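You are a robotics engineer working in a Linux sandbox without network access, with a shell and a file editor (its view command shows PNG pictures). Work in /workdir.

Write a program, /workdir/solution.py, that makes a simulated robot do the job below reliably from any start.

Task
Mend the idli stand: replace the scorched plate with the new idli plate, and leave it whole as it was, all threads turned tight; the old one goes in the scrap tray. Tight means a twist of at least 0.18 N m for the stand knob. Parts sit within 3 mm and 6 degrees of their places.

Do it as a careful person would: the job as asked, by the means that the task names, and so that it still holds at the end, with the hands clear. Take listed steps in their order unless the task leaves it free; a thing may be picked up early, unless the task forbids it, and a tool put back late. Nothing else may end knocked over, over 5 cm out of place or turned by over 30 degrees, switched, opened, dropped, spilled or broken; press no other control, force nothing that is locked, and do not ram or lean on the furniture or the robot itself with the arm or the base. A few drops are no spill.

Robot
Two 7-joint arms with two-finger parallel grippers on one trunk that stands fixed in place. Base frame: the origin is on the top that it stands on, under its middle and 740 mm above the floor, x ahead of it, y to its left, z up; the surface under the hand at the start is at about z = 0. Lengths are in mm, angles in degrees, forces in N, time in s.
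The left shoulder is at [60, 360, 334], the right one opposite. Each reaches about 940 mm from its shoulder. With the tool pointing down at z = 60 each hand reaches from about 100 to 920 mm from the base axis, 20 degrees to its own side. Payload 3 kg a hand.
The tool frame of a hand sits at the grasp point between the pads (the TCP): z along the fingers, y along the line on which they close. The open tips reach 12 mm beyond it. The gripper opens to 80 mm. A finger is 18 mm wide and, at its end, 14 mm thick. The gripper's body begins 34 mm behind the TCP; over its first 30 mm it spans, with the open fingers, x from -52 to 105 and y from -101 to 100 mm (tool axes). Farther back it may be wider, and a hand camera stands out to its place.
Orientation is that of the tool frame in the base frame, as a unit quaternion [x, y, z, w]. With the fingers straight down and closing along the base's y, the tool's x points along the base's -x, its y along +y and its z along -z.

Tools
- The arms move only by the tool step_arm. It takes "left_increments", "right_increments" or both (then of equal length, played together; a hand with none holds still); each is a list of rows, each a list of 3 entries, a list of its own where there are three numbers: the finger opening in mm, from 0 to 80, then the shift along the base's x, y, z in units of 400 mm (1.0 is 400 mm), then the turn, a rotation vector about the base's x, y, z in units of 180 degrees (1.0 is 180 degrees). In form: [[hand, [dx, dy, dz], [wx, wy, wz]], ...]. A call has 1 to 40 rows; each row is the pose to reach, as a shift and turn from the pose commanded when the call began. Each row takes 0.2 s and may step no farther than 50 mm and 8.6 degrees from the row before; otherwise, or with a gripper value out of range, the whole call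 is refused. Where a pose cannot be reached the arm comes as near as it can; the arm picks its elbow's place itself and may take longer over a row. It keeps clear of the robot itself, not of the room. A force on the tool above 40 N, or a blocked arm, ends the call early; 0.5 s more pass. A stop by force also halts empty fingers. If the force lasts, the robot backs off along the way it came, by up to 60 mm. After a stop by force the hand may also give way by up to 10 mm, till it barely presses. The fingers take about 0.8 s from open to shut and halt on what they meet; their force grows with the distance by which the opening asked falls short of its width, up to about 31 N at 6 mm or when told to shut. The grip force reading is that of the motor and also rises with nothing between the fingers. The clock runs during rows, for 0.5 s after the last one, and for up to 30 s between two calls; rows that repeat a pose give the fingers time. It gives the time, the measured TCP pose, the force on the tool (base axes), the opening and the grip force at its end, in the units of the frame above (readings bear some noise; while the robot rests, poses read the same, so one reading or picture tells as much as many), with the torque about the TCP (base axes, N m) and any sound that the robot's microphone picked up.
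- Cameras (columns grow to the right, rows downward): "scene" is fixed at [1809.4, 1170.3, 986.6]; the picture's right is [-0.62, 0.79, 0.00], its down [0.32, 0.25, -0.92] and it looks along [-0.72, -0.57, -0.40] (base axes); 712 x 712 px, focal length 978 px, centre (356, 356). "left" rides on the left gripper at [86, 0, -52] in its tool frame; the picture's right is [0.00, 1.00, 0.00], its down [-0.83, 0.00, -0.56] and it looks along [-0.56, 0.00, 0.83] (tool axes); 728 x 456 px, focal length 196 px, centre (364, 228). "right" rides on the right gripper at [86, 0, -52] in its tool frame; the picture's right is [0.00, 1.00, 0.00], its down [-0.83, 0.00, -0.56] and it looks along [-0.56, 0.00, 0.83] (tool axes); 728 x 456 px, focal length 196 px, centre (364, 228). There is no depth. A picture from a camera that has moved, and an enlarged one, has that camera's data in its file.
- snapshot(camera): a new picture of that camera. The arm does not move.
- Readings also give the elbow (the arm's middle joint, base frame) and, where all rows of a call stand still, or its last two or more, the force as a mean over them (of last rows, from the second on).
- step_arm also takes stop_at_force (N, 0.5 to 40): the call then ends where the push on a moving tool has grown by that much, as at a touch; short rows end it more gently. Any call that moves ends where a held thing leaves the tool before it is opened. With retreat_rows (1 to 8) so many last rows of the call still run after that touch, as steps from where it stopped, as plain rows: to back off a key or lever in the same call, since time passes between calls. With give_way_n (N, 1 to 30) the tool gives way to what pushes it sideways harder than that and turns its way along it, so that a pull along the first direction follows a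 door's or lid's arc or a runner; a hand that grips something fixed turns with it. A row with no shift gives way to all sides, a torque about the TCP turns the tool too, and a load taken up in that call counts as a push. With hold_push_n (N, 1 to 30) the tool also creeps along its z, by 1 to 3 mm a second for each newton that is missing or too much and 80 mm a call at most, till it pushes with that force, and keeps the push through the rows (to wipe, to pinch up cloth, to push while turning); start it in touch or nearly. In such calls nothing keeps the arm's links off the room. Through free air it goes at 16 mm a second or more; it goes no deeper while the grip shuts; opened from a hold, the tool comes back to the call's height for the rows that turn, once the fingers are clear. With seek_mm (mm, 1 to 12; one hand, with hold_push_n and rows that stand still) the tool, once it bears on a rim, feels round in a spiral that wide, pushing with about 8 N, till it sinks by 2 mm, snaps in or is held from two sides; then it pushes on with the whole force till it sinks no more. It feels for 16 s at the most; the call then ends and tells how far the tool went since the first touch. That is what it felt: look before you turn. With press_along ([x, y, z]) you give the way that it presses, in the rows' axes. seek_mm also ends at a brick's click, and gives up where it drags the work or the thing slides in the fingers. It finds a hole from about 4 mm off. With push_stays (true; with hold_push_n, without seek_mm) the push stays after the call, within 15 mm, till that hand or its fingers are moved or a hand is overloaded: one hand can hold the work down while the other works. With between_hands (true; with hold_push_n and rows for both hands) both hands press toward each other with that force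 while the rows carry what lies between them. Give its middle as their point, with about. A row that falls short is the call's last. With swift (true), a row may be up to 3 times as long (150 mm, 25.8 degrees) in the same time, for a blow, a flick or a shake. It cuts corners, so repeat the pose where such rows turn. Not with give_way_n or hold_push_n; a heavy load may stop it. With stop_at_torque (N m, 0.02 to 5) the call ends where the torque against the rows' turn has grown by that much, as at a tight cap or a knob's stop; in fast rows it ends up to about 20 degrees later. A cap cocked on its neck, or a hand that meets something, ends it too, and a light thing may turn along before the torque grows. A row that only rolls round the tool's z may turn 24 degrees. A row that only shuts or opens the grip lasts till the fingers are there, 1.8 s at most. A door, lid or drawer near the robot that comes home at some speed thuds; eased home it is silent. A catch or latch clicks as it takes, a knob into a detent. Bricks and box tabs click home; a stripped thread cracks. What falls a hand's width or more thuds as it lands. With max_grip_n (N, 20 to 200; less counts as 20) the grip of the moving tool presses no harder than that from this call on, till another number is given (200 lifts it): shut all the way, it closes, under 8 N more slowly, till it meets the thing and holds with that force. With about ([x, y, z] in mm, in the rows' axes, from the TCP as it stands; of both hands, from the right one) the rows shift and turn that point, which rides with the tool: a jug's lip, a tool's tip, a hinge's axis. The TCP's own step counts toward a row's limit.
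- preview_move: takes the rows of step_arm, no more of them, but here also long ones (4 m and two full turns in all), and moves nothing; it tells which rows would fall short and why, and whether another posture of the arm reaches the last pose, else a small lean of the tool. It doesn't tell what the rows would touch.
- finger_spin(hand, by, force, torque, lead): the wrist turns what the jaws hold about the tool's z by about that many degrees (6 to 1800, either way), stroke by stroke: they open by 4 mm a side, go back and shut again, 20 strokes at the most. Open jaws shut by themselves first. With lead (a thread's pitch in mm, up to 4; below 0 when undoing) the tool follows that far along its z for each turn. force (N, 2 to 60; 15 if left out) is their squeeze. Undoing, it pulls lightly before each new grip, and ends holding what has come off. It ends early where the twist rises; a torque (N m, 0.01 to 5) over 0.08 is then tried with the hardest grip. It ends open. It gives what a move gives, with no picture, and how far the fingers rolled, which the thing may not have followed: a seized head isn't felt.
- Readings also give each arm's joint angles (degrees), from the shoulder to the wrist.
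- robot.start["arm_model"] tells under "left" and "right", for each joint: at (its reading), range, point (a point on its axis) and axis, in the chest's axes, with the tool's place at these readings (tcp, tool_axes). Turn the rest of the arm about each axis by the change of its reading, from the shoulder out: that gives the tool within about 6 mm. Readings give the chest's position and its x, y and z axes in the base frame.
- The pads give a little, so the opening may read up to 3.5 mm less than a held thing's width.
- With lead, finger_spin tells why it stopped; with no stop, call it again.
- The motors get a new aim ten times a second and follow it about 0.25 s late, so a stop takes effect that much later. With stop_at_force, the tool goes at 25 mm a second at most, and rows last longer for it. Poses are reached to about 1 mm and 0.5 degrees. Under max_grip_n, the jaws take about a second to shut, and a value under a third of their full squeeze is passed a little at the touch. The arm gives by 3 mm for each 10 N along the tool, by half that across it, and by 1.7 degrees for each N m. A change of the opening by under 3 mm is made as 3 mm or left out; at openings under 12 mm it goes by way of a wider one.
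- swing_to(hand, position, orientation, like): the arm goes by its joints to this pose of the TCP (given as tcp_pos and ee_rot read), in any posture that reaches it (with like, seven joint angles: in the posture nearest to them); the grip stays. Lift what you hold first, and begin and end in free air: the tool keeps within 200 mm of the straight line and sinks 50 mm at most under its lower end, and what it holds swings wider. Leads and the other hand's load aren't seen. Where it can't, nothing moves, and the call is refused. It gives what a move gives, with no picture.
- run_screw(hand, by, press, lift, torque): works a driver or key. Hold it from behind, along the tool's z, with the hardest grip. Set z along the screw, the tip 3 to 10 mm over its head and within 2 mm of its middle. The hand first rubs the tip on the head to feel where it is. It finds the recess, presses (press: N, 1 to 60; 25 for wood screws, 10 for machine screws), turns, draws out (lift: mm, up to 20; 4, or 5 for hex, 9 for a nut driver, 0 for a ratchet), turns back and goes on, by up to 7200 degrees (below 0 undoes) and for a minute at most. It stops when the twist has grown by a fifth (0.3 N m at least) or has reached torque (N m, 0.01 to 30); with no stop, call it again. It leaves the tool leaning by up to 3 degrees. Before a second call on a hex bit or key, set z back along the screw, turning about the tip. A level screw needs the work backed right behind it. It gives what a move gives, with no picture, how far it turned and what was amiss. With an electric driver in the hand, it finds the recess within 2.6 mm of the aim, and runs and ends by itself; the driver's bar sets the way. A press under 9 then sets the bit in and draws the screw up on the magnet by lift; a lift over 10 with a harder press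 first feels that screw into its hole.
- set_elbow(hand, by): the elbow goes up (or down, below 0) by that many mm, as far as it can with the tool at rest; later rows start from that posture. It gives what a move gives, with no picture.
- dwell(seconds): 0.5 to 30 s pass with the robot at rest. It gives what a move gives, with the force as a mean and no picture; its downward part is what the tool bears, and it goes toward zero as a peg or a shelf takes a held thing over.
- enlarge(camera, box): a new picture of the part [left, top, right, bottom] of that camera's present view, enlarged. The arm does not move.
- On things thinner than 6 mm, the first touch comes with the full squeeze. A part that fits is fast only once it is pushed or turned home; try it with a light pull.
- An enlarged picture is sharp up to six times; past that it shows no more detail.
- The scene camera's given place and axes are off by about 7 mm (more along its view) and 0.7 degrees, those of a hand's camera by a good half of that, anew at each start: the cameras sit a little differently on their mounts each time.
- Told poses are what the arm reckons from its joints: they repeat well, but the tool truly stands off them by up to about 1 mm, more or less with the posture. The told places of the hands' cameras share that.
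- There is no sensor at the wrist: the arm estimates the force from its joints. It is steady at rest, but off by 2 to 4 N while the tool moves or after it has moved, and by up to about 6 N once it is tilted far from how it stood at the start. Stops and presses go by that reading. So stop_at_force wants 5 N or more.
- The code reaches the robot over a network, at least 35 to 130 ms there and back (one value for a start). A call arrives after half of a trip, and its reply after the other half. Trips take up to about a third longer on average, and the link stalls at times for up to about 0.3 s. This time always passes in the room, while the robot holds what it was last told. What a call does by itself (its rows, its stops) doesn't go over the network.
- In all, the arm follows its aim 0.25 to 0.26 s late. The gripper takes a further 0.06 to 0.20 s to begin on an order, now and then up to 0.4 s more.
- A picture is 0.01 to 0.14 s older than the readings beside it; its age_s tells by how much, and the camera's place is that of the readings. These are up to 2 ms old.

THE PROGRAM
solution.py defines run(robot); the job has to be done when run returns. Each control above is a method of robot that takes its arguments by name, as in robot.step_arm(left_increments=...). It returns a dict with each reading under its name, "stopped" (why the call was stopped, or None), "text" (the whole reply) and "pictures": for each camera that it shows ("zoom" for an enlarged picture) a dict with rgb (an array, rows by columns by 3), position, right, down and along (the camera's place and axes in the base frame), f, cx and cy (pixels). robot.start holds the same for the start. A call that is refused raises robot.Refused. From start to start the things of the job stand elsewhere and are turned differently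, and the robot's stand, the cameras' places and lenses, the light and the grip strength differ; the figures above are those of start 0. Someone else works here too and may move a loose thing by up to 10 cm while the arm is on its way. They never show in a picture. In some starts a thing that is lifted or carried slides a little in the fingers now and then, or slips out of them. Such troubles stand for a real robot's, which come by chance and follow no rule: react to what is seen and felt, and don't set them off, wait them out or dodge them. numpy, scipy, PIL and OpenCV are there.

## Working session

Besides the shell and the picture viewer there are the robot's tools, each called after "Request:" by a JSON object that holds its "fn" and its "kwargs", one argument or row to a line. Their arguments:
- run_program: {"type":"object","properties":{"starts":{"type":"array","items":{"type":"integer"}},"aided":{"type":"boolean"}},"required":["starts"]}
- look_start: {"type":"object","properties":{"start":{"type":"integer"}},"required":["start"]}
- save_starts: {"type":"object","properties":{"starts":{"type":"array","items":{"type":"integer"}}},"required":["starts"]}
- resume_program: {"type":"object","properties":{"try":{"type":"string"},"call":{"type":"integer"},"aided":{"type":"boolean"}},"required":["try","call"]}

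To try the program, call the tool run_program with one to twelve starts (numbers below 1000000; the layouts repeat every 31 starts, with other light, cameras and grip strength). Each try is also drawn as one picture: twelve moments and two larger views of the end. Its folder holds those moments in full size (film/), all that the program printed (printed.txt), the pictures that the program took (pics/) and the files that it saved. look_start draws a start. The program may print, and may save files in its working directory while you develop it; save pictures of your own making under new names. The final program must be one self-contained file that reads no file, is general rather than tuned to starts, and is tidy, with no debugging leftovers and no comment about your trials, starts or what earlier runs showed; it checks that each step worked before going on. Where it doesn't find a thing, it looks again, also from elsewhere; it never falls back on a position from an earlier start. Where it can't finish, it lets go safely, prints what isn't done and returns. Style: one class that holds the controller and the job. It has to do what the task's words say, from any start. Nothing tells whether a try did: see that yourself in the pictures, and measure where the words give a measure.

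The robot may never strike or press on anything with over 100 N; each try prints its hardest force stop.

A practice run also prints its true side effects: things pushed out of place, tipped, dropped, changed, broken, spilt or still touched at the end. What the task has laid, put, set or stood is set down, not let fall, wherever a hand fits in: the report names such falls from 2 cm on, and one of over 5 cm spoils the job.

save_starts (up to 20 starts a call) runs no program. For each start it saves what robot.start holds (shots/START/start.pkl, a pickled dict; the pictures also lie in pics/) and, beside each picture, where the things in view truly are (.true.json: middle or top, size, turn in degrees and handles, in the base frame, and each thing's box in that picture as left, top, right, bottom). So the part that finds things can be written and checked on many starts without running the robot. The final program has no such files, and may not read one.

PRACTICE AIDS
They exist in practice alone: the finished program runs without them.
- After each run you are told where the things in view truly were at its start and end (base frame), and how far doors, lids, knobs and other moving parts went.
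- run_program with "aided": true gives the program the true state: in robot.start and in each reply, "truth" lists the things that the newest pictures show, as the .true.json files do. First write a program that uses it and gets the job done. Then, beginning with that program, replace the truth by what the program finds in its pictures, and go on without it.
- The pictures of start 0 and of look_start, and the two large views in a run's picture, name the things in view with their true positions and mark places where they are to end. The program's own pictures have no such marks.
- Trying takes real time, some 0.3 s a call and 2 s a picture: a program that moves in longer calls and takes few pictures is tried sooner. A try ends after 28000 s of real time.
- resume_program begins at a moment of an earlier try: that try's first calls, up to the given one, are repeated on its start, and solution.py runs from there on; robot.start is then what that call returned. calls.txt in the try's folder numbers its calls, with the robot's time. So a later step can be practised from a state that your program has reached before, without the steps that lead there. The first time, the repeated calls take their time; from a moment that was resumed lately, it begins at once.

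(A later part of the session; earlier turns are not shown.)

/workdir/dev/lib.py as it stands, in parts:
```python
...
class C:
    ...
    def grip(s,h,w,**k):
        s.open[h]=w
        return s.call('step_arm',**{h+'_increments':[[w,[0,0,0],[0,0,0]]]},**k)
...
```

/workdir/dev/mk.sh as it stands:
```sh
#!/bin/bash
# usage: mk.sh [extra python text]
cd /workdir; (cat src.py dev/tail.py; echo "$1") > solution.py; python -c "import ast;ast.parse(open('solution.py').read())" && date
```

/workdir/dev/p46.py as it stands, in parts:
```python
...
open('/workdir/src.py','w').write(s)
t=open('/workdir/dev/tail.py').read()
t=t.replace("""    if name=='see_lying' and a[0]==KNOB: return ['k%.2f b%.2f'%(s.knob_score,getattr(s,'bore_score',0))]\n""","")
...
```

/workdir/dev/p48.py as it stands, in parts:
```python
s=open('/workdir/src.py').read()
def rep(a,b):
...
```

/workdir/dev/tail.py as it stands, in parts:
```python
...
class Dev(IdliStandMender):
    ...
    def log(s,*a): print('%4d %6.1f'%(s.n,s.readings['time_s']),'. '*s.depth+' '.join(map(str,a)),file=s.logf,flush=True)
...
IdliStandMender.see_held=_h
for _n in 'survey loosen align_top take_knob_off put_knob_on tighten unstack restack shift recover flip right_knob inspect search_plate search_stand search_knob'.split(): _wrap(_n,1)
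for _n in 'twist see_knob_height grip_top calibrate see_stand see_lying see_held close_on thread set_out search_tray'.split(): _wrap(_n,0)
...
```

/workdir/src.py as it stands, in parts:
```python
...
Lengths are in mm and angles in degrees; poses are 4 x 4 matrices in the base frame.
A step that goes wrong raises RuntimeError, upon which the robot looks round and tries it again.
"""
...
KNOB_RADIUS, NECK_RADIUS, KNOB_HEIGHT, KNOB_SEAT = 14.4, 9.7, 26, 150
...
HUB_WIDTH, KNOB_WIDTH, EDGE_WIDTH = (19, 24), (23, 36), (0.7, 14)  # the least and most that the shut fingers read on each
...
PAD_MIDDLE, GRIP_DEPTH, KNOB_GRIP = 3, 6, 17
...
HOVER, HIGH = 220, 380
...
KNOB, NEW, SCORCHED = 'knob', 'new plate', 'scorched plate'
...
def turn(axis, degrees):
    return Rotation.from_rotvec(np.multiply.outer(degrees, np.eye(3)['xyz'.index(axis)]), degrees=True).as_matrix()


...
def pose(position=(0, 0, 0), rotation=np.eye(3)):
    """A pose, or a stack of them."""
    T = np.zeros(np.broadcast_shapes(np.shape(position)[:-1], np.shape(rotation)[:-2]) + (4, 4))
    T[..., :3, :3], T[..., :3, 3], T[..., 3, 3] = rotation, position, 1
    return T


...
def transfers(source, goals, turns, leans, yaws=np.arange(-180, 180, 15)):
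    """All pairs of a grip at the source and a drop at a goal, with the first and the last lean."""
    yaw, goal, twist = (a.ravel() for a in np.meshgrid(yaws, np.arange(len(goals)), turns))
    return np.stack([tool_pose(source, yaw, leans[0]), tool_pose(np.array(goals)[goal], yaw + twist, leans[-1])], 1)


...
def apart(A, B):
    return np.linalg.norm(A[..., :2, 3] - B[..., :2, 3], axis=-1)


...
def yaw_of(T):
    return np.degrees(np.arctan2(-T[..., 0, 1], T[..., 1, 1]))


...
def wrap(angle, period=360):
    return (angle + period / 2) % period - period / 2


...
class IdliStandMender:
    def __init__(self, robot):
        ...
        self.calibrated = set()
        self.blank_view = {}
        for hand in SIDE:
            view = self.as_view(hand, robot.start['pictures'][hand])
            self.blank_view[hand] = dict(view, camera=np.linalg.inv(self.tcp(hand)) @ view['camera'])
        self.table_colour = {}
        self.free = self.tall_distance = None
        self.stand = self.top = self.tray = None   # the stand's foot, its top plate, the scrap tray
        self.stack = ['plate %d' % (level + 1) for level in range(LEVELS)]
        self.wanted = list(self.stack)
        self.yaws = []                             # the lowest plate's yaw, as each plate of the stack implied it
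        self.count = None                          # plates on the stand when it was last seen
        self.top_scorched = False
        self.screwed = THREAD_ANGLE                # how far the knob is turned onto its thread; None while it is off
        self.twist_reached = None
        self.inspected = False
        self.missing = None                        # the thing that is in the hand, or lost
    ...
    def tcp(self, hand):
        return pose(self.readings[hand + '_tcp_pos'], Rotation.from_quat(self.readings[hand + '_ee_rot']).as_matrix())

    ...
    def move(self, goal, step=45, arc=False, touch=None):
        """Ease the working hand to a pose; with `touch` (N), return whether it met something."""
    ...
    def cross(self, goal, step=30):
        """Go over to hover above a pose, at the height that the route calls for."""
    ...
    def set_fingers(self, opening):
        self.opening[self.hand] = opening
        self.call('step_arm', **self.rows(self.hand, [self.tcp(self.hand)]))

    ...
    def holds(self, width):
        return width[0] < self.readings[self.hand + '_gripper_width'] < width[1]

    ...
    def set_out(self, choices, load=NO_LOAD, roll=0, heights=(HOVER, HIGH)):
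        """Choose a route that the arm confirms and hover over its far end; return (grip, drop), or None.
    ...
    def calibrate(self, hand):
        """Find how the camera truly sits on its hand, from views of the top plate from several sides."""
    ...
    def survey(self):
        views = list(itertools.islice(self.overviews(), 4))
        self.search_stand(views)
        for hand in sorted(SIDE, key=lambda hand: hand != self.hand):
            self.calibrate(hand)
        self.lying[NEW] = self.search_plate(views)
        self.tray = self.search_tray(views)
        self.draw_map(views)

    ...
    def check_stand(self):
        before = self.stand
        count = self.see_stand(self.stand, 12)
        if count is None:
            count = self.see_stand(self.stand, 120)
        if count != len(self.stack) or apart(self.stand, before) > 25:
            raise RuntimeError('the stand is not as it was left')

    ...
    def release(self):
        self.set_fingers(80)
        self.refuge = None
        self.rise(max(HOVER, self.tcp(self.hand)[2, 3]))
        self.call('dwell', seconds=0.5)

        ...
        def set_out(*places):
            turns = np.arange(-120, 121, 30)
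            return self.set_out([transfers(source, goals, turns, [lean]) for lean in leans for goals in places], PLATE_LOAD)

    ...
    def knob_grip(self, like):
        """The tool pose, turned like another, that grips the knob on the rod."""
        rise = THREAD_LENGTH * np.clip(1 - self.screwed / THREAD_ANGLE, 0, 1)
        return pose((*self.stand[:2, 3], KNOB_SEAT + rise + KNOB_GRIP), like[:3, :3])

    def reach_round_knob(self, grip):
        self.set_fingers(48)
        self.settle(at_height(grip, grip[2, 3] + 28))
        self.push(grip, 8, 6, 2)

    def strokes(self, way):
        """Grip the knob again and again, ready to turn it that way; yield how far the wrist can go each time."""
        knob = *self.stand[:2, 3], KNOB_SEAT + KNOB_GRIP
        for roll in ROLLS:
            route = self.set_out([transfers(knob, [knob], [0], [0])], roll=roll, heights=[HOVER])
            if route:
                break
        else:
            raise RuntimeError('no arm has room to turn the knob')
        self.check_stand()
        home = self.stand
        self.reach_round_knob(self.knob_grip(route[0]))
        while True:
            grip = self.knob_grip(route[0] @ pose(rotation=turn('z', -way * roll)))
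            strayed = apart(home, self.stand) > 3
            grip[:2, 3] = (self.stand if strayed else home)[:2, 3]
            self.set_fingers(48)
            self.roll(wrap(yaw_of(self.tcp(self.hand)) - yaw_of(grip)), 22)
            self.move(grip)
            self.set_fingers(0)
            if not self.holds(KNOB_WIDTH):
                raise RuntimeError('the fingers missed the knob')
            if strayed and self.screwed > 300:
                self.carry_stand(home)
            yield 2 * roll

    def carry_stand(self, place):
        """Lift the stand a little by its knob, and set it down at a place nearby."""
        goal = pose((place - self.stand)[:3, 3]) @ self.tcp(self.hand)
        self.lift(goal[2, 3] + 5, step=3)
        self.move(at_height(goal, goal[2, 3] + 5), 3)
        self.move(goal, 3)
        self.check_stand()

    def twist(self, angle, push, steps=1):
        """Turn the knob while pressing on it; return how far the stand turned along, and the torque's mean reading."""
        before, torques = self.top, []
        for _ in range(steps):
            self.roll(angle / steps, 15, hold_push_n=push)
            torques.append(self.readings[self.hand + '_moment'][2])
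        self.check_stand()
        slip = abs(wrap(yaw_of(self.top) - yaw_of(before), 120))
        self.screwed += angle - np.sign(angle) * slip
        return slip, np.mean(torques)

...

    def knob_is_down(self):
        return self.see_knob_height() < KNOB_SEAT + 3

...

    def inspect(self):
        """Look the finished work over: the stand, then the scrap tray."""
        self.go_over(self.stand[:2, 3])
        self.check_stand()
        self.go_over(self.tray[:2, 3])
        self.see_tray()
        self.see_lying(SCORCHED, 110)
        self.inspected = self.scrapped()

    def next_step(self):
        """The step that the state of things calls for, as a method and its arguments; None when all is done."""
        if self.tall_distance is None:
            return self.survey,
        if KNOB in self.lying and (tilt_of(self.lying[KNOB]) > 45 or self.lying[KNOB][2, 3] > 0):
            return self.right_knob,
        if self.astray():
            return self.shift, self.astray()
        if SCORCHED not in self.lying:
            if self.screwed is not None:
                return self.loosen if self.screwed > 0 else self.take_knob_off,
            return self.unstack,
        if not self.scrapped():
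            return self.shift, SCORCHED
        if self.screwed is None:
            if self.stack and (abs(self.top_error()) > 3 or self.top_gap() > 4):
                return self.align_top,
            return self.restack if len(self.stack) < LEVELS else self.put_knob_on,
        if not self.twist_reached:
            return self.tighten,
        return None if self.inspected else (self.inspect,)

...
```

Request:
{"fn": "run_program", "kwargs": {
  "starts": [201,202,203,204,205,206,207,208,209,210,211,212],
  "aided": false
}}

```text
start 201: the program ran to its end; ended at 1242 s after 850 calls; force stops 0; side effects: none; picture: runs/047_start201/film.png
truly, at the start (base frame, mm): idli stand foot middle [333.0, 160.0, 82.0], turned -129.0 degrees; idli plate middle [412.0, 223.0, 27.0], turned -88.0 degrees; idli plate middle [333.0, 159.0, 69.0], turned -69.0 degrees; idli plate middle [333.0, 159.0, 99.0], turned -129.0 degrees; idli plate middle [333.0, 160.0, 129.0], turned -69.0 degrees; stand knob middle [333.0, 160.0, 163.0], turned -129.0 degrees; scorched plate middle [333.0, 161.0, 39.0], turned -133.0 degrees; scrap top [186.0, -125.0, 4.0], turned 85.0 degrees; idli stand leaflet middle [628.0, -108.0, 133.0], turned -106.0 degrees
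truly, at the end (base frame, mm): idli stand foot middle [338.0, 163.0, 82.0], turned -138.0 degrees; idli plate middle [338.0, 163.0, 39.0], turned -138.0 degrees; idli plate middle [338.0, 163.0, 69.0], turned -78.0 degrees; idli plate middle [339.0, 162.0, 99.0], turned -138.0 degrees; idli plate middle [339.0, 162.0, 129.0], turned -78.0 degrees; stand knob middle [338.0, 163.0, 163.0], turned -108.0 degrees; scorched plate middle [187.0, -126.0, 25.0], turned -125.0 degrees; scrap top [186.0, -125.0, 4.0], turned 85.0 degrees
put knob on: the right hand stopped in row 7 (right hand): the held thing left the tool; the commanded pose is now the measured one
Done: the stand is mended, its knob tightened with about 0.52 N m.

start 202: the program ran to its end; ended at 1240 s after 798 calls; force stops 0; side effects: none; picture: runs/047_start202/film.png
truly, at the start (base frame, mm): idli stand foot middle [329.0, 85.0, 82.0], turned -77.0 degrees; idli plate middle [230.0, 220.0, 21.0], turned -83.0 degrees; idli plate middle [329.0, 85.0, 69.0], turned -17.0 degrees; idli plate middle [329.0, 86.0, 99.0], turned -77.0 degrees; idli plate middle [329.0, 86.0, 129.0], turned -17.0 degrees; stand knob middle [329.0, 85.0, 163.0], turned -77.0 degrees; scorched plate middle [329.0, 85.0, 39.0], turned -77.0 degrees; scrap top [353.0, -223.0, 4.0], turned -56.0 degrees; idli stand leaflet middle [575.0, 178.0, 133.0], turned -99.0 degrees; scrap tray middle [353.0, -223.0, 14.0], turned -56.0 degrees
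truly, at the end (base frame, mm): idli stand foot middle [331.0, 86.0, 82.0], turned -78.0 degrees; idli plate middle [331.0, 86.0, 39.0], turned -77.0 degrees; idli plate middle [331.0, 86.0, 69.0], turned -18.0 degrees; idli plate middle [330.0, 86.0, 99.0], turned -78.0 degrees; idli plate middle [330.0, 86.0, 129.0], turned -19.0 degrees; stand knob middle [331.0, 86.0, 163.0], turned -53.0 degrees; scorched plate middle [352.0, -223.0, 25.0], turned -90.0 degrees; scrap top [353.0, -223.0, 4.0], turned -56.0 degrees
restack: something is in the way of the left hand
restack: the new plate has been moved
Done: the stand is mended, its knob tightened with about 0.40 N m.

start 203: the program ran to its end; ended at 1133 s after 765 calls; force stops 0; side effects: none; picture: runs/047_start203/film.png
truly, at the start (base frame, mm): idli stand foot middle [387.0, 274.0, 84.0], turned -87.0 degrees; idli plate middle [382.0, 403.0, 24.0], turned -110.0 degrees; idli plate middle [387.0, 275.0, 70.0], turned -48.0 degrees; idli plate middle [387.0, 274.0, 100.0], turned -93.0 degrees; idli plate middle [387.0, 273.0, 130.0], turned -33.0 degrees; stand knob middle [386.0, 272.0, 164.0], turned -84.0 degrees; scorched plate middle [387.0, 275.0, 40.0], turned -87.0 degrees; scrap top [319.0, -102.0, 4.0], turned -67.0 degrees; idli stand leaflet middle [641.0, 249.0, 133.0], turned -91.0 degrees; scrap tray middle [319.0, -102.0, 14.0], turned -67.0 degrees
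truly, at the end (base frame, mm): idli stand foot middle [389.0, 275.0, 82.0], turned -80.0 degrees; idli plate middle [389.0, 275.0, 39.0], turned -95.0 degrees; idli plate middle [389.0, 274.0, 69.0], turned -36.0 degrees; idli plate middle [389.0, 274.0, 99.0], turned -96.0 degrees; idli plate middle [388.0, 274.0, 129.0], turned -36.0 degrees; stand knob middle [389.0, 275.0, 163.0], turned -55.0 degrees; scorched plate middle [320.0, -103.0, 25.0], turned -77.0 degrees; scrap top [319.0, -102.0, 4.0], turned -67.0 degrees
restack: the plate 3 is not where it was
Done: the stand is mended, its knob tightened with about 0.37 N m.

start 204: the program ran to its end; ended at 1175 s after 793 calls; force stops 0; side effects: none; picture: runs/047_start204/film.png
truly, at the start (base frame, mm): idli stand foot middle [226.0, -209.0, 82.0], turned 76.0 degrees; idli plate middle [272.0, -361.0, 21.0], turned 71.0 degrees; idli plate middle [226.0, -209.0, 69.0], turned 136.0 degrees; idli plate middle [226.0, -209.0, 99.0], turned 76.0 degrees; idli plate middle [225.0, -209.0, 129.0], turned 136.0 degrees; stand knob middle [226.0, -209.0, 163.0], turned 76.0 degrees; scorched plate middle [226.0, -209.0, 39.0], turned 76.0 degrees; scrap top [299.0, 118.0, 4.0], turned 71.0 degrees
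truly, at the end (base frame, mm): idli stand foot middle [225.0, -207.0, 82.0], turned 68.0 degrees; idli plate middle [225.0, -207.0, 39.0], turned 68.0 degrees; idli plate middle [226.0, -207.0, 69.0], turned 127.0 degrees; idli plate middle [226.0, -207.0, 99.0], turned 68.0 degrees; idli plate middle [226.0, -207.0, 129.0], turned 126.0 degrees; stand knob middle [225.0, -207.0, 163.0], turned 107.0 degrees; scorched plate middle [300.0, 118.0, 25.0], turned 79.0 degrees; scrap top [299.0, 118.0, 4.0], turned 71.0 degrees
put knob on: the left hand stopped in row 7 (left hand): the held thing left the tool; the commanded pose is now the measured one
Done: the stand is mended, its knob tightened with about 0.47 N m.

start 205: the program ran to its end; ended at 1073 s after 734 calls; force stops 0; side effects: none; picture: runs/047_start205/film.png
truly, at the start (base frame, mm): idli stand foot middle [177.0, 146.0, 82.0], turned -82.0 degrees; idli plate middle [256.0, 401.0, 21.0], turned -107.0 degrees; idli plate middle [177.0, 146.0, 69.0], turned -22.0 degrees; idli plate middle [178.0, 146.0, 99.0], turned -82.0 degrees; idli plate middle [178.0, 146.0, 129.0], turned -22.0 degrees; stand knob middle [177.0, 146.0, 163.0], turned -82.0 degrees; scorched plate middle [177.0, 146.0, 39.0], turned -82.0 degrees; idli stand leaflet middle [593.0, 264.0, 133.0], turned -94.0 degrees
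truly, at the end (base frame, mm): idli stand foot middle [180.0, 142.0, 82.0], turned -84.0 degrees; idli plate middle [180.0, 142.0, 39.0], turned 156.0 degrees; idli plate middle [180.0, 142.0, 69.0], turned -25.0 degrees; idli plate middle [180.0, 142.0, 99.0], turned -85.0 degrees; idli plate middle [180.0, 141.0, 129.0], turned -24.0 degrees; stand knob middle [180.0, 142.0, 163.0], turned -48.0 degrees; scorched plate middle [219.0, -111.0, 25.0], turned -82.0 degrees; scrap top [217.0, -109.0, 4.0], turned -59.0 degrees
Done: the stand is mended, its knob tightened with about 0.42 N m.

start 206: the program ran to its end; ended at 1086 s after 746 calls; force stops 0; side effects: none; picture: runs/047_start206/film.png
truly, at the start (base frame, mm): idli stand foot middle [320.0, 144.0, 82.0], turned -52.0 degrees; idli plate middle [226.0, 248.0, 21.0], turned -75.0 degrees; idli plate middle [320.0, 144.0, 69.0], turned 8.0 degrees; idli plate middle [320.0, 145.0, 99.0], turned -52.0 degrees; idli plate middle [321.0, 145.0, 129.0], turned 8.0 degrees; stand knob middle [320.0, 144.0, 163.0], turned -52.0 degrees; scorched plate middle [320.0, 144.0, 39.0], turned -52.0 degrees; scrap top [299.0, -125.0, 4.0], turned -81.0 degrees; idli stand leaflet middle [629.0, 197.0, 133.0], turned -86.0 degrees; scrap tray middle [299.0, -125.0, 14.0], turned -81.0 degrees
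truly, at the end (base frame, mm): idli stand foot middle [324.0, 147.0, 82.0], turned -56.0 degrees; idli plate middle [323.0, 147.0, 39.0], turned -56.0 degrees; idli plate middle [324.0, 147.0, 69.0], turned 4.0 degrees; idli plate middle [323.0, 147.0, 99.0], turned -57.0 degrees; idli plate middle [323.0, 148.0, 129.0], turned 3.0 degrees; stand knob middle [324.0, 147.0, 163.0], turned 16.0 degrees; scorched plate middle [301.0, -125.0, 25.0], turned -44.0 degrees; scrap top [299.0, -125.0, 4.0], turned -81.0 degrees
Done: the stand is mended, its knob tightened with about 0.35 N m.

start 207: the program ran to its end; ended at 1129 s after 775 calls; force stops 0; side effects: none; picture: runs/047_start207/film.png
truly, at the start (base frame, mm): idli stand foot middle [358.0, 295.0, 82.0], turned -111.0 degrees; idli plate middle [294.0, 444.0, 21.0], turned -85.0 degrees; idli plate middle [358.0, 295.0, 69.0], turned -58.0 degrees; idli plate middle [359.0, 295.0, 99.0], turned -118.0 degrees; idli plate middle [359.0, 295.0, 129.0], turned -58.0 degrees; stand knob middle [358.0, 295.0, 163.0], turned -112.0 degrees; scorched plate middle [359.0, 294.0, 39.0], turned -126.0 degrees; scrap top [304.0, 5.0, 4.0], turned -68.0 degrees; idli stand leaflet middle [622.0, 175.0, 133.0], turned -100.0 degrees; scrap tray middle [304.0, 5.0, 14.0], turned -68.0 degrees
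truly, at the end (base frame, mm): idli stand foot middle [366.0, 298.0, 82.0], turned -134.0 degrees; idli plate middle [366.0, 299.0, 39.0], turned -142.0 degrees; idli plate middle [366.0, 298.0, 69.0], turned -82.0 degrees; idli plate middle [366.0, 298.0, 99.0], turned -142.0 degrees; idli plate middle [366.0, 298.0, 129.0], turned -82.0 degrees; stand knob middle [366.0, 298.0, 163.0], turned -122.0 degrees; scorched plate middle [306.0, 5.0, 25.0], turned -124.0 degrees; scrap top [304.0, 5.0, 4.0], turned -68.0 degrees
restack: the new plate is not where it was
Done: the stand is mended, its knob tightened with about 0.39 N m.

start 208: the program ran to its end; ended at 1076 s after 751 calls; force stops 0; side effects: none; picture: runs/047_start208/film.png
truly, at the start (base frame, mm): idli stand foot middle [391.0, 388.0, 82.0], turned -61.0 degrees; idli plate middle [260.0, 457.0, 21.0], turned -78.0 degrees; idli plate middle [391.0, 388.0, 69.0], turned -1.0 degrees; idli plate middle [391.0, 389.0, 99.0], turned -61.0 degrees; idli plate middle [391.0, 389.0, 129.0], turned -1.0 degrees; stand knob middle [391.0, 388.0, 163.0], turned -61.0 degrees; scorched plate middle [391.0, 388.0, 39.0], turned -61.0 degrees; scrap top [344.0, -3.0, 4.0], turned -93.0 degrees; idli stand leaflet middle [656.0, 236.0, 133.0], turned -82.0 degrees; scrap tray middle [344.0, -3.0, 14.0], turned -93.0 degrees
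truly, at the end (base frame, mm): idli stand foot middle [396.0, 387.0, 82.0], turned -57.0 degrees; idli plate middle [396.0, 387.0, 39.0], turned -57.0 degrees; idli plate middle [396.0, 386.0, 69.0], turned 2.0 degrees; idli plate middle [396.0, 386.0, 99.0], turned -57.0 degrees; idli plate middle [396.0, 386.0, 129.0], turned 2.0 degrees; stand knob middle [396.0, 387.0, 163.0], turned 70.0 degrees; scorched plate middle [345.0, -3.0, 25.0], turned -51.0 degrees; scrap top [344.0, -3.0, 4.0], turned -94.0 degrees
restack: the fingers missed the plate 2
Done: the stand is mended, its knob tightened with about 0.48 N m.

start 209: the program ran to its end; ended at 1101 s after 730 calls; force stops 0; side effects: none; picture: runs/047_start209/film.png
truly, at the start (base frame, mm): idli stand foot middle [363.0, 197.0, 82.0], turned -41.0 degrees; idli plate middle [292.0, 335.0, 21.0], turned -70.0 degrees; idli plate middle [363.0, 197.0, 69.0], turned 19.0 degrees; idli plate middle [363.0, 197.0, 99.0], turned -41.0 degrees; idli plate middle [363.0, 197.0, 129.0], turned 19.0 degrees; stand knob middle [363.0, 197.0, 163.0], turned -41.0 degrees; scorched plate middle [363.0, 197.0, 39.0], turned -41.0 degrees; scrap top [377.0, -65.0, 4.0], turned -107.0 degrees; scrap tray middle [377.0, -65.0, 14.0], turned -107.0 degrees; idli stand leaflet middle [666.0, 215.0, 133.0], turned -95.0 degrees
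truly, at the end (base frame, mm): idli stand foot middle [368.0, 201.0, 82.0], turned -32.0 degrees; idli plate middle [367.0, 201.0, 39.0], turned -33.0 degrees; idli plate middle [368.0, 200.0, 69.0], turned 26.0 degrees; idli plate middle [368.0, 200.0, 99.0], turned -33.0 degrees; idli plate middle [368.0, 200.0, 129.0], turned 27.0 degrees; stand knob middle [368.0, 201.0, 163.0], turned 89.0 degrees; scorched plate middle [377.0, -66.0, 25.0], turned -30.0 degrees; scrap top [377.0, -65.0, 4.0], turned -107.0 degrees
Done: the stand is mended, its knob tightened with about 0.34 N m.

start 210: the program ran to its end; ended at 1282 s after 833 calls; force stops 0; side effects: none; picture: runs/047_start210/film.png
truly, at the start (base frame, mm): idli stand foot middle [361.0, 207.0, 82.0], turned -49.0 degrees; idli plate middle [301.0, 394.0, 21.0], turned -80.0 degrees; idli plate middle [361.0, 207.0, 69.0], turned 11.0 degrees; idli plate middle [361.0, 208.0, 99.0], turned -49.0 degrees; idli plate middle [361.0, 208.0, 129.0], turned 11.0 degrees; stand knob middle [361.0, 207.0, 163.0], turned -49.0 degrees; scorched plate middle [361.0, 207.0, 39.0], turned -49.0 degrees; idli stand leaflet middle [617.0, 180.0, 133.0], turned -81.0 degrees
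truly, at the end (base frame, mm): idli stand foot middle [367.0, 214.0, 82.0], turned -49.0 degrees; idli plate middle [366.0, 214.0, 39.0], turned -170.0 degrees; idli plate middle [366.0, 215.0, 69.0], turned 9.0 degrees; idli plate middle [366.0, 214.0, 99.0], turned -51.0 degrees; idli plate middle [366.0, 215.0, 129.0], turned 8.0 degrees; stand knob middle [367.0, 214.0, 163.0], turned -2.0 degrees; scorched plate middle [208.0, -83.0, 25.0], turned -33.0 degrees; scrap top [208.0, -83.0, 4.0], turned -69.0 degrees
restack: the left hand stopped in row 9 (left hand): the held thing left the tool; the commanded pose is now the measured one
restack: the left hand stopped in row 6 (left hand): the held thing left the tool; the commanded pose is now the measured one
put knob on: the fingers missed the knob
Done: the stand is mended, its knob tightened with about 0.41 N m.

start 211: the program ran to its end; ended at 1138 s after 761 calls; force stops 0; side effects: none; picture: runs/047_start211/film.png
truly, at the start (base frame, mm): idli stand foot middle [337.0, 159.0, 82.0], turned -70.0 degrees; idli plate middle [262.0, 355.0, 21.0], turned -86.0 degrees; idli plate middle [337.0, 159.0, 69.0], turned -10.0 degrees; idli plate middle [337.0, 160.0, 99.0], turned -70.0 degrees; idli plate middle [337.0, 160.0, 129.0], turned -10.0 degrees; stand knob middle [337.0, 159.0, 163.0], turned -70.0 degrees; scorched plate middle [337.0, 159.0, 39.0], turned -70.0 degrees; scrap top [228.0, -99.0, 4.0], turned -93.0 degrees; idli stand leaflet middle [632.0, 75.0, 133.0], turned -74.0 degrees
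truly, at the end (base frame, mm): idli stand foot middle [339.0, 160.0, 82.0], turned -77.0 degrees; idli plate middle [339.0, 160.0, 39.0], turned 162.0 degrees; idli plate middle [339.0, 159.0, 69.0], turned -137.0 degrees; idli plate middle [339.0, 159.0, 99.0], turned -77.0 degrees; idli plate middle [339.0, 160.0, 129.0], turned -18.0 degrees; stand knob middle [339.0, 160.0, 163.0], turned -43.0 degrees; scorched plate middle [229.0, -99.0, 25.0], turned -61.0 degrees; scrap top [228.0, -99.0, 4.0], turned -93.0 degrees
restack: the left hand stopped in row 9 (left hand): the held thing left the tool; the commanded pose is now the measured one
Done: the stand is mended, its knob tightened with about 0.45 N m.

start 212: the program ran to its end; ended at 1198 s after 772 calls; force stops 0; side effects: none; picture: runs/047_start212/film.png
truly, at the start (base frame, mm): idli stand foot middle [158.0, 164.0, 82.0], turned -143.0 degrees; idli plate middle [337.0, 288.0, 21.0], turned -107.0 degrees; idli plate middle [158.0, 164.0, 69.0], turned -83.0 degrees; idli plate middle [158.0, 164.0, 99.0], turned -143.0 degrees; idli plate middle [158.0, 163.0, 129.0], turned -83.0 degrees; stand knob middle [158.0, 164.0, 163.0], turned -143.0 degrees; scorched plate middle [158.0, 164.0, 39.0], turned -143.0 degrees; scrap top [295.0, -114.0, 4.0], turned -75.0 degrees; idli stand leaflet middle [591.0, 86.0, 133.0], turned -99.0 degrees
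truly, at the end (base frame, mm): idli stand foot middle [163.0, 168.0, 82.0], turned -150.0 degrees; idli plate middle [163.0, 168.0, 39.0], turned -150.0 degrees; idli plate middle [163.0, 168.0, 69.0], turned -91.0 degrees; idli plate middle [163.0, 168.0, 99.0], turned -151.0 degrees; idli plate middle [163.0, 167.0, 129.0], turned -91.0 degrees; stand knob middle [163.0, 168.0, 163.0], turned -113.0 degrees; scorched plate middle [295.0, -114.0, 25.0], turned -139.0 degrees; scrap top [295.0, -114.0, 4.0], turned -75.0 degrees
Done: the stand is mended, its knob tightened with about 0.45 N m.
```

View /workdir/runs/047_start210/film.png

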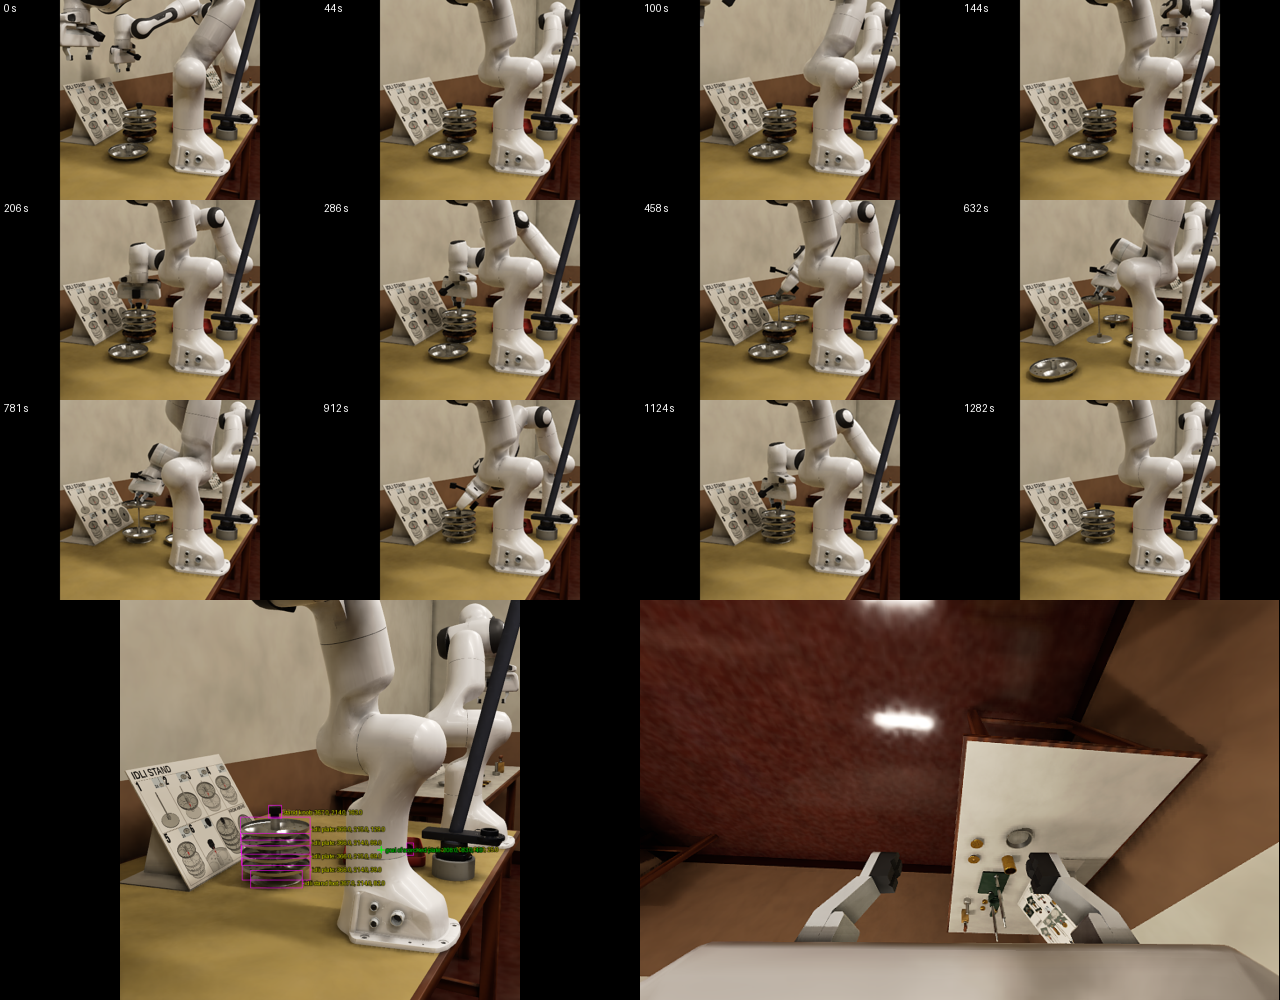

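```bash
cd /workdir; for r in 201 202 204 208 210 211; do echo == $r; grep -B4 -A1 ' ! ' runs/047_start$r/log.txt | grep -v recover | cut -c1-200 | sed 's/RuntimeError//; s/the commanded pose is now the measured one//'; done
```

```text
== 201
 525  790.3 . see_lying r knob 110 -> <398.8 -20.2 0.0 y-0.0 t0.0> q0.75
 528  793.0 . see_lying r knob 20 -> <399.2 -20.8 0.0 y-0.0 t0.0> q0.75
 538  804.4 . close_on r knob (23,36) -> None <399.6 -21.3 17.0 y75.1 t179.8> 29.0 39.1
 539  804.4 . STOP step_arm right [399.3, -21.6, 91.5] F [-1.9, -0.1, -1.5] M [-0.03, -0.14, -0.23] w 0.0 stopped in row 7 (right hand): the held thing left the tool; the commanded pose is now the mea
 539  806.2 . ! put_knob_on ('the right hand stopped in row 7 (right hand): the held thing left the tool; ') at ['put_knob_on', 'fetch_knob', 'lif
== 202
 370  624.3 . see_lying l new plate 110 -> <230.8 220.1 0.3 y-53.2 t0.2> q0.92
 373  627.4 . see_lying l new plate 20 -> <230.8 220.1 -0.2 y-53.1 t0.1> q0.91
 380  633.7 . STOP step_arm left [232.5, 219.6, 43.3] F [-0.2, 0.5, -1.5] M [0.01, 0.21, 0.35] w 79.4 stopped in row 5 (left hand): the force on the tool changed by as much as was asked; the commanded
 381  635.7 . STOP step_arm left [232.6, 219.6, 43.1] F [0.7, 0.6, 4.7] M [-0.08, -0.18, 0.18] w 79.4 stopped in row 1 (left hand): the force on the tool changed by as much as was asked; the commanded
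 381  636.8 . ! restack ('something is in the way of the left hand') at ['restack', 'fetch_from_table', 'push'] <232.6 219.6 43.1 y-14.8 t138.2> 79.4
--
 390  646.7 > restack
 394  651.8 . set_out l -> (<230.9 220.1 41.8 y-15.0 t138.0>,<330.9 85.4 63.0 y-111.9 t138.0>) [ 39  -3  20 141 -33  73 -34]
 395  651.8 . see_stand l -> 0 <330.8 85.3 0.0 y-0.0 t0.0> False q0.94
 398  657.5 . see_lying l new plate 110 -> <292.5 217.0 0.4 y-66.2 t0.1> q0.88
 398  657.5 . ! restack ('the new plate has been moved') at ['restack', 'fetch_from_table', 'check_lying'] <230.9 219.8 220.4 y-15.1 t138.1> 79.4
== 204
 534  842.8 . see_lying l knob 110 -> <398.4 -170.4 0.0 y-0.0 t0.0> q0.80
 537  845.7 . see_lying l knob 20 -> <400.0 -169.2 0.0 y-0.0 t0.0> q0.80
 547  857.5 . close_on l knob (23,36) -> None <399.8 -169.5 17.0 y-134.8 t179.8> 29.9 43.4
 548  857.5 . STOP step_arm left [400.0, -168.9, 81.2] F [-0.3, 0.5, -1.3] M [0.08, -0.08, 0.04] w 0.0 stopped in row 7 (left hand): the held thing left the tool; the commanded pose is now the measure
 548  859.3 . ! put_knob_on ('the left hand stopped in row 7 (left hand): the held thing left the tool; ') at ['put_knob_on', 'fetch_knob', 'lift'
== 208
 397  615.7 . set_out l -> (<160.4 630.7 42.1 y75.0 t138.0>,<394.2 389.6 93.0 y75.1 t138.0>) [-12 -12  -9 151  33  71  35]
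 398  615.7 . see_stand l -> 1 <394.5 389.6 18.0 y-21.3 t0.2> False q0.90
 401  620.5 . see_lying l plate 2 110 -> <160.3 630.6 0.1 y38.7 t0.1> q0.67
 404  623.4 . see_lying l plate 2 20 -> <160.1 630.5 0.1 y38.8 t0.2> q0.83
 409  630.1 . ! restack ('the fingers missed the plate 2') at ['restack', 'fetch_from_table', 'close_on'] <161.2 633.0 38.7 y75.2 t137.9> 0.0
== 210
 404  667.8 . see_lying l plate 2 20 -> <320.4 580.3 0.2 y120.0 t0.3> q0.61
 409  674.6 . close_on l plate 2 (19,24) -> None <322.3 580.1 38.0 y0.2 t138.1> 20.2 36.9
 411  676.2 . STOP step_arm left [321.7, 580.1, 216.9] F [-1.8, -2.8, 0.8] M [0.17, -0.52, -0.08] w 0.0 stopped in row 9 (left hand): the held thing left the tool; the commanded pose is now the measur
 411  676.2 . EXTRA {'heard': 'thud'}
 411  678.3 . ! restack ('the left hand stopped in row 9 (left hand): the held thing left the tool; ') at ['restack', 'fetch_from_table', 'move'] 
--
 433  705.3 . see_lying l plate 2 110 -> <324.2 578.8 0.4 y1.3 t1.1> q0.51
 436  708.8 . see_lying l plate 2 20 -> <324.0 578.8 -0.1 y1.6 t0.3> q0.63
 444  718.8 . close_on l plate 2 (19,24) -> None <326.6 579.0 38.4 y-0.0 t138.1> 20.2 36.7
 446  720.4 . STOP step_arm left [326.3, 578.5, 154.8] F [-1.3, -1.9, 1.3] M [0.26, -0.44, 0.1] w 0.0 stopped in row 6 (left hand): the held thing left the tool; the commanded pose is now the measured
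 446  722.2 . ! restack ('the left hand stopped in row 6 (left hand): the held thing left the tool; ') at ['restack', 'fetch_from_table', 'move'] 
--
 593  924.5 . set_out r -> (<399.0 9.0 17.0 y150.0 t180.0>,<363.2 211.4 167.0 y150.0 t180.0>) [ 59  24   3 103  -2  53 -87]
 594  924.5 . see_stand r -> 4 <363.3 211.4 107.5 y56.2 t0.2> False q0.57
 597  928.6 . see_lying r knob 110 -> <399.6 8.4 0.0 y-0.0 t0.0> q0.57
 600  931.7 . see_lying r knob 20 -> <399.6 8.8 0.0 y-0.0 t0.0> q0.57
 607  941.1 . ! put_knob_on ('the fingers missed the knob') at ['put_knob_on', 'fetch_knob', 'close_on'] <400.1 8.2 16.6 y150.1 t179.3> 0.0
== 211
 447  713.9 . see_lying l plate 3 20 -> <370.4 500.1 -0.2 y-33.7 t0.0> q0.90
 455  723.1 . close_on l plate 3 (19,24) -> None <371.4 498.8 38.4 y-45.0 t137.9> 21.7 35.0
 457  724.7 . STOP step_arm left [371.1, 498.4, 220.3] F [-0.4, -0.8, -1.2] M [0.39, -0.03, 0.08] w 0.0 stopped in row 9 (left hand): the held thing left the tool; the commanded pose is now the measur
 457  724.7 . EXTRA {'heard': 'thud'}
 457  727.1 . ! restack ('the left hand stopped in row 9 (left hand): the held thing left the tool; ') at ['restack', 'fetch_from_table', 'move'] 
```

```bash
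cd /workdir; python - <<'E'
import glob,re
for f in sorted(glob.glob('runs/0[34]*/log.txt')):
    Y=[float(m[1]) for m in re.finditer(r'foot \[[^\]]*\] y(\S+)',open(f).read())]
    if len(Y)>8:
        d=[int((y-Y[0]+180)%360-180) for y in Y]
        if abs(d[-1])>17: print(f.split('/')[1],d)
E
ls runs/046_start110; cat runs/046_start110/printed.txt; grep -E 'twist|> ' runs/047_start207/log.txt | grep -E 'twist|^.{12}> ' | cut -c1-90 | head -90
```

```text
033_start78 [0, 3, 3, 3, 3, 3, 3, 3, 3, 3, 3, 3, -38, -38]
033_start82 [0, 7, 7, 7, 7, 7, 7, 7, 7, 7, 7, 7, 7, -31, -31]
037_start96 [0, 10, 10, 10, 10, 10, 10, 10, 10, 10, 10, 10, -16, -37, -37]
044_start119 [0, 17, 17, 17, 17, 17, 17, 17, 17, 17, 17, 35, 19, 19]
045_start101 [0, 4, 4, 4, 4, 4, 4, 4, 4, 4, 4, 26, 19, 19]
045_start108 [0, 7, 7, 7, 7, 7, 59, 59, 59, 59, 59, 59, 59]
046_start110 [0, 8, 8, 8, 8, 8, 8, 8, 8, 8, 8, 8, 8, -30, -30]
046_start126 [0, 2, 2, 2, 2, 2, 2, 2, 2, 2, 2, 2, 2, 2, 2, -28, -28]
046_start131 [0, 3, 3, 3, 3, 3, 3, 3, 3, 3, 3, 25, 22, 22]
046_start139 [0, 9, 9, 9, 9, 9, 9, 9, 9, 9, 9, 9, 32, 18, 18]
calls.txt
film
film.png
log.txt
pics
printed.txt
solution.py
start.pkl
state_000.pkl
state_075.pkl
state_194.pkl
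state_227.pkl
state_264.pkl
state_298.pkl
state_332.pkl
state_366.pkl
state_388.pkl
state_403.pkl
state_445.pkl
state_489.pkl
state_533.pkl
state_572.pkl
state_619.pkl
state_778.pkl
restack: the left hand stopped in row 5 (left hand): the held thing left the tool; the commanded pose is now the measured one
Done: the stand is mended, its knob tightened with about 0.38 N m.
   0    0.0 > survey
  74  133.3 > loosen
  96  166.0 . twist r -> (0.41,-0.03) <360.5 296.2 167.0 y-14.9 t179.7> 29.6 30.8
  98  167.8 . twist r -> (0.14,0.02) <360.8 296.8 167.1 y0.0 t179.5> 29.6 30.8
 100  171.0 . twist r -> (0.01,0.02) <358.8 298.2 166.9 y120.2 t178.7> 29.6 31.4
 106  180.0 . twist r -> (0.57,-0.04) <357.6 297.6 167.6 y120.5 t179.7> 28.9 30.7
 112  188.9 . twist r -> (0.02,0.06) <358.2 296.7 168.1 y120.2 t179.9> 28.9 30.7
 118  198.0 . twist r -> (0.00,-0.07) <357.9 297.0 168.6 y120.2 t179.7> 29.6 30.6
 124  206.9 . twist r -> (0.57,-0.01) <358.4 296.6 169.0 y120.3 t179.7> 29.9 31.1
 130  216.5 . twist r -> (0.35,0.05) <359.5 295.8 169.3 y120.5 t179.7> 29.9 31.3
 136  225.4 . twist r -> (0.02,0.04) <359.1 295.9 170.0 y120.5 t179.7> 29.6 30.9
 142  235.1 . twist r -> (0.16,0.06) <359.2 295.5 169.6 y120.3 t179.7> 29.2 30.4
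 148  244.0 . twist r -> (0.17,0.01) <359.7 295.5 170.0 y120.2 t179.8> 28.6 31.6
 154  252.9 . twist r -> (0.30,-0.07) <359.1 295.7 170.8 y120.0 t179.8> 29.2 30.8
 160  262.4 . twist r -> (0.15,0.02) <359.5 295.2 171.2 y120.4 t179.8> 29.9 31.6
 166  271.4 . twist r -> (0.05,-0.04) <359.4 295.2 171.6 y120.5 t179.6> 29.9 31.2
 172  280.5 . twist r -> (0.14,0.02) <359.3 295.6 171.9 y120.5 t179.9> 29.9 31.1
 178  290.2 . twist r -> (0.61,-0.03) <359.9 295.5 173.3 y120.3 t179.7> 29.2 30.8
 184  299.3 . twist r -> (0.02,0.02) <359.3 295.2 171.9 y120.3 t179.8> 28.6 31.0
 188  303.6 > take_knob_off
 220  351.7 > unstack
 256  415.0 > unstack
 289  470.4 > unstack
 322  525.6 > unstack
 355  580.0 > restack
 368  598.1 > recover
 382  613.6 > restack
 423  663.9 > restack
 466  718.7 > restack
 508  773.2 > restack
 548  822.1 > put_knob_on
 594  882.4 > tighten
 615  906.9 . twist r -> (1.50,0.01) <363.0 298.1 172.3 y-30.3 t179.3> 29.6 31.0
 621  915.8 . twist r -> (2.45,0.06) <362.6 298.4 172.9 y-30.3 t179.5> 28.6 30.9
 627  924.9 . twist r -> (1.05,-0.01) <362.9 297.6 171.8 y-30.2 t179.6> 29.2 31.0
 633  933.7 . twist r -> (1.22,0.00) <361.9 299.6 170.5 y-30.3 t179.7> 29.6 31.2
 643  947.0 . twist r -> (0.51,0.02) <363.3 297.9 170.4 y-30.1 t180.0> 29.9 30.9
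 649  956.5 . twist r -> (1.75,-0.05) <362.0 300.0 169.7 y-30.3 t179.5> 29.9 30.7
 659  970.3 . twist r -> (0.77,0.08) <364.3 298.0 170.2 y-29.8 t179.8> 29.6 31.4
 665  979.6 . twist r -> (1.25,0.00) <362.9 299.4 169.4 y-30.4 t179.2> 28.6 31.6
 675  992.9 . twist r -> (2.88,-0.01) <364.3 297.6 169.2 y-30.3 t179.4> 28.9 30.9
 685 1007.2 . twist r -> (1.19,0.10) <363.9 296.5 168.5 y-30.3 t179.6> 29.6 31.4
 691 1016.5 . twist r -> (0.05,0.04) <364.8 295.8 167.8 y-30.6 t179.7> 29.9 31.1
 697 1025.5 . twist r -> (0.68,-0.12) <365.2 296.6 168.1 y-30.5 t179.5> 29.9 31.2
 703 1034.9 . twist r -> (0.56,-0.02) <363.4 297.1 166.9 y-30.3 t179.7> 29.6 30.8
 709 1043.8 . twist r -> (0.10,0.00) <364.0 297.0 166.6 y-30.3 t179.8> 29.2 30.8
 715 1052.4 . twist r -> (0.05,-0.02) <363.6 296.3 167.2 y67.3 t180.0> 28.6 31.0
 719 1056.8 . twist r -> (0.08,-0.02) <363.7 297.0 167.1 y60.0 t179.9> 28.6 30.9
 723 1061.1 . twist r -> (0.25,0.03) <363.6 297.0 166.9 y52.7 t179.9> 28.6 31.6
 727 1065.6 . twist r -> (0.37,0.07) <363.6 297.3 166.8 y45.2 t179.7> 28.6 31.5
 731 1069.9 . twist r -> (0.09,0.09) <364.0 297.8 167.1 y37.6 t179.8> 28.6 31.2
 735 1074.2 . twist r -> (0.16,0.09) <364.0 298.0 167.0 y30.5 t179.7> 28.6 31.4
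 739 1078.6 . twist r -> (0.21,0.14) <364.1 298.1 166.9 y23.0 t179.6> 28.6 31.0
 743 1082.9 . twist r -> (0.28,0.20) <364.1 298.1 166.9 y15.7 t179.6> 28.6 31.4
 747 1087.3 . twist r -> (0.59,0.27) <364.3 297.9 166.8 y8.1 t179.5> 28.6 30.6
 751 1091.7 . twist r -> (0.34,0.33) <364.3 298.0 166.7 y0.7 t179.5> 28.6 31.2
 755 1096.0 . twist r -> (4.52,0.30) <364.5 297.9 166.5 y-6.7 t179.6> 28.6 30.9
 759 1100.3 . twist r -> (4.11,0.39) <365.1 298.4 166.4 y-14.6 t179.3> 28.6 31.6
 764 1104.6 > inspect
```

```bash
cd /workdir; cp src.py dev/src_v9.py; cat > dev/p49.py <<'E'
s=open('/workdir/src.py').read()
def rep(a,b):
    global s
    assert s.count(a)==1,(s.count(a),a)
    s=s.replace(a,b)
rep('''        self.stack = ['plate %d' ''','''        self.home = None                           # the top plate's first pose, till the stand is back there
        self.stack = ['plate %d' ''')
rep('''            self.calibrate(hand)
        self.lying[NEW]''','''            self.calibrate(hand)
        self.home = self.top
        self.lying[NEW]''')
rep('''            self.move(grip)
            self.set_fingers(0)
            if not self.holds(KNOB_WIDTH):
                raise RuntimeError('the fingers missed the knob')
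            if strayed''','''            self.move(grip)
            self.hold_knob()
            if strayed''')
rep('''    def strokes(self, way):''','''    def hold_knob(self):
        self.set_fingers(0)
        if not self.holds(KNOB_WIDTH):
            raise RuntimeError('the fingers missed the knob')

    def strokes(self, way):''')
rep('''        home = self.stand
        self.reach_round_knob''','''        place = self.stand
        self.reach_round_knob''')
rep('''            strayed = apart(home, self.stand) > 3
            grip[:2, 3] = (self.stand if strayed else home)[:2, 3]''','''            strayed = apart(place, self.stand) > 3
            grip[:2, 3] = (self.stand if strayed else place)[:2, 3]''')
rep('self.carry_stand(home)','self.carry_stand(place)')
rep('''    def carry_stand(self, place):
        """Lift the stand a little by its knob, and set it down at a place nearby."""
        goal = pose((place - self.stand)[:3, 3]) @ self.tcp(self.hand)
''','''    def carry_stand(self, place, angle=0):
        """Lift the stand a little by its knob, turn it by an angle, and set it down at a place nearby."""
        goal = pose((*place[:2, 3], 0), turn('z', angle)) @ np.linalg.inv(self.stand) @ self.tcp(self.hand)
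''')
rep('''    def knob_is_down(self):''','''    def turn_to(self, top):
        """How far the stand has to be turned for its top plate to lie like that."""
        return wrap(yaw_of(top) - yaw_of(self.top), 120)

    def put_back(self):
        """Undo what the twisting has shifted and turned the stand by."""
        home, self.home = self.home, None
        knob = *self.stand[:2, 3], KNOB_SEAT + KNOB_GRIP
        route = self.set_out([transfers(knob, [knob], [self.turn_to(home)], [0])], heights=[HOVER])
        if route is None:
            raise RuntimeError('no arm has room to put the stand back')
        self.cross(route[0])
        self.check_stand()
        self.reach_round_knob(self.knob_grip(route[0]))
        self.hold_knob()
        self.check_stand()
        self.carry_stand(home, self.turn_to(home))
        self.release()

    def knob_is_down(self):''')
rep('''        slip = abs(wrap(yaw_of(self.top) - yaw_of(before), 120))''','''        slip = abs(self.turn_to(before))''')
rep('''    def inspect(self):''','''    def nudged(self):
        """Whether the work has moved the stand; if it is far from its place, someone else put it there."""
        if self.home is None or apart(self.stand, self.home) > 30:
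            return False
        return apart(self.stand, self.home) > 2 or abs(self.turn_to(self.home)) > 4

    def inspect(self):''')
rep('''        return None if self.inspected''','''        if self.nudged():
            return self.put_back,
        return None if self.inspected''')
# keep turn_to next to carry_stand
a=s.index('    def turn_to(self, top):'); b=s.index('    def knob_is_down(self):')
block=s[a:b]; s=s[:a]+s[b:]
rep('    def twist(self, angle, push, steps=1):',block+'    def twist(self, angle, push, steps=1):')
open('/workdir/src.py','w').write(s)
t=open('/workdir/dev/tail.py').read()
t=t.replace("'survey loosen ","'survey put_back loosen ")
open('/workdir/dev/tail.py','w').write(t)
E
python dev/p49.py; ls runs/047_start207/state*; dev/mk.sh "RESUME='/workdir/runs/047_start207/state_764.pkl'
def HOOK(d):
    d.home=pickle.load(open('/workdir/runs/047_start207/state_074.pkl','rb'))['top']; d.log('HOME',_fmt(d.home)); d.mend()"
```

```text
runs/047_start207/state_000.pkl
runs/047_start207/state_074.pkl
runs/047_start207/state_188.pkl
runs/047_start207/state_220.pkl
runs/047_start207/state_256.pkl
runs/047_start207/state_289.pkl
runs/047_start207/state_322.pkl
runs/047_start207/state_355.pkl
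runs/047_start207/state_368.pkl
runs/047_start207/state_382.pkl
runs/047_start207/state_423.pkl
runs/047_start207/state_466.pkl
runs/047_start207/state_508.pkl
runs/047_start207/state_548.pkl
runs/047_start207/state_594.pkl
runs/047_start207/state_764.pkl
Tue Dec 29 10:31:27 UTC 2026
```

Request:
{"fn": "resume_program", "kwargs": {
  "try": "047_start207",
  "call": 764,
  "aided": false
}}

```text
start 207: the program ran to its end; ended at 1158 s after 38 calls; force stops 0; side effects: none; picture: runs/048_start207/film.png
truly, at the start (base frame, mm): idli stand foot middle [358.0, 295.0, 82.0], turned -111.0 degrees; idli plate middle [294.0, 444.0, 21.0], turned -85.0 degrees; idli plate middle [358.0, 295.0, 69.0], turned -58.0 degrees; idli plate middle [359.0, 295.0, 99.0], turned -118.0 degrees; idli plate middle [359.0, 295.0, 129.0], turned -58.0 degrees; stand knob middle [358.0, 295.0, 163.0], turned -112.0 degrees; scorched plate middle [359.0, 294.0, 39.0], turned -126.0 degrees; scrap top [304.0, 5.0, 4.0], turned -68.0 degrees; idli stand leaflet middle [622.0, 175.0, 133.0], turned -100.0 degrees; scrap tray middle [304.0, 5.0, 14.0], turned -68.0 degrees
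truly, at the end (base frame, mm): idli stand foot middle [360.0, 293.0, 82.0], turned -110.0 degrees; idli plate middle [360.0, 294.0, 39.0], turned -118.0 degrees; idli plate middle [361.0, 294.0, 69.0], turned -58.0 degrees; idli plate middle [361.0, 294.0, 99.0], turned -118.0 degrees; idli plate middle [361.0, 294.0, 129.0], turned -58.0 degrees; stand knob middle [360.0, 293.0, 163.0], turned -98.0 degrees; scorched plate middle [306.0, 5.0, 25.0], turned -124.0 degrees; scrap top [304.0, 5.0, 4.0], turned -68.0 degrees
Done: the stand is mended, its knob tightened with about 0.39 N m.
```

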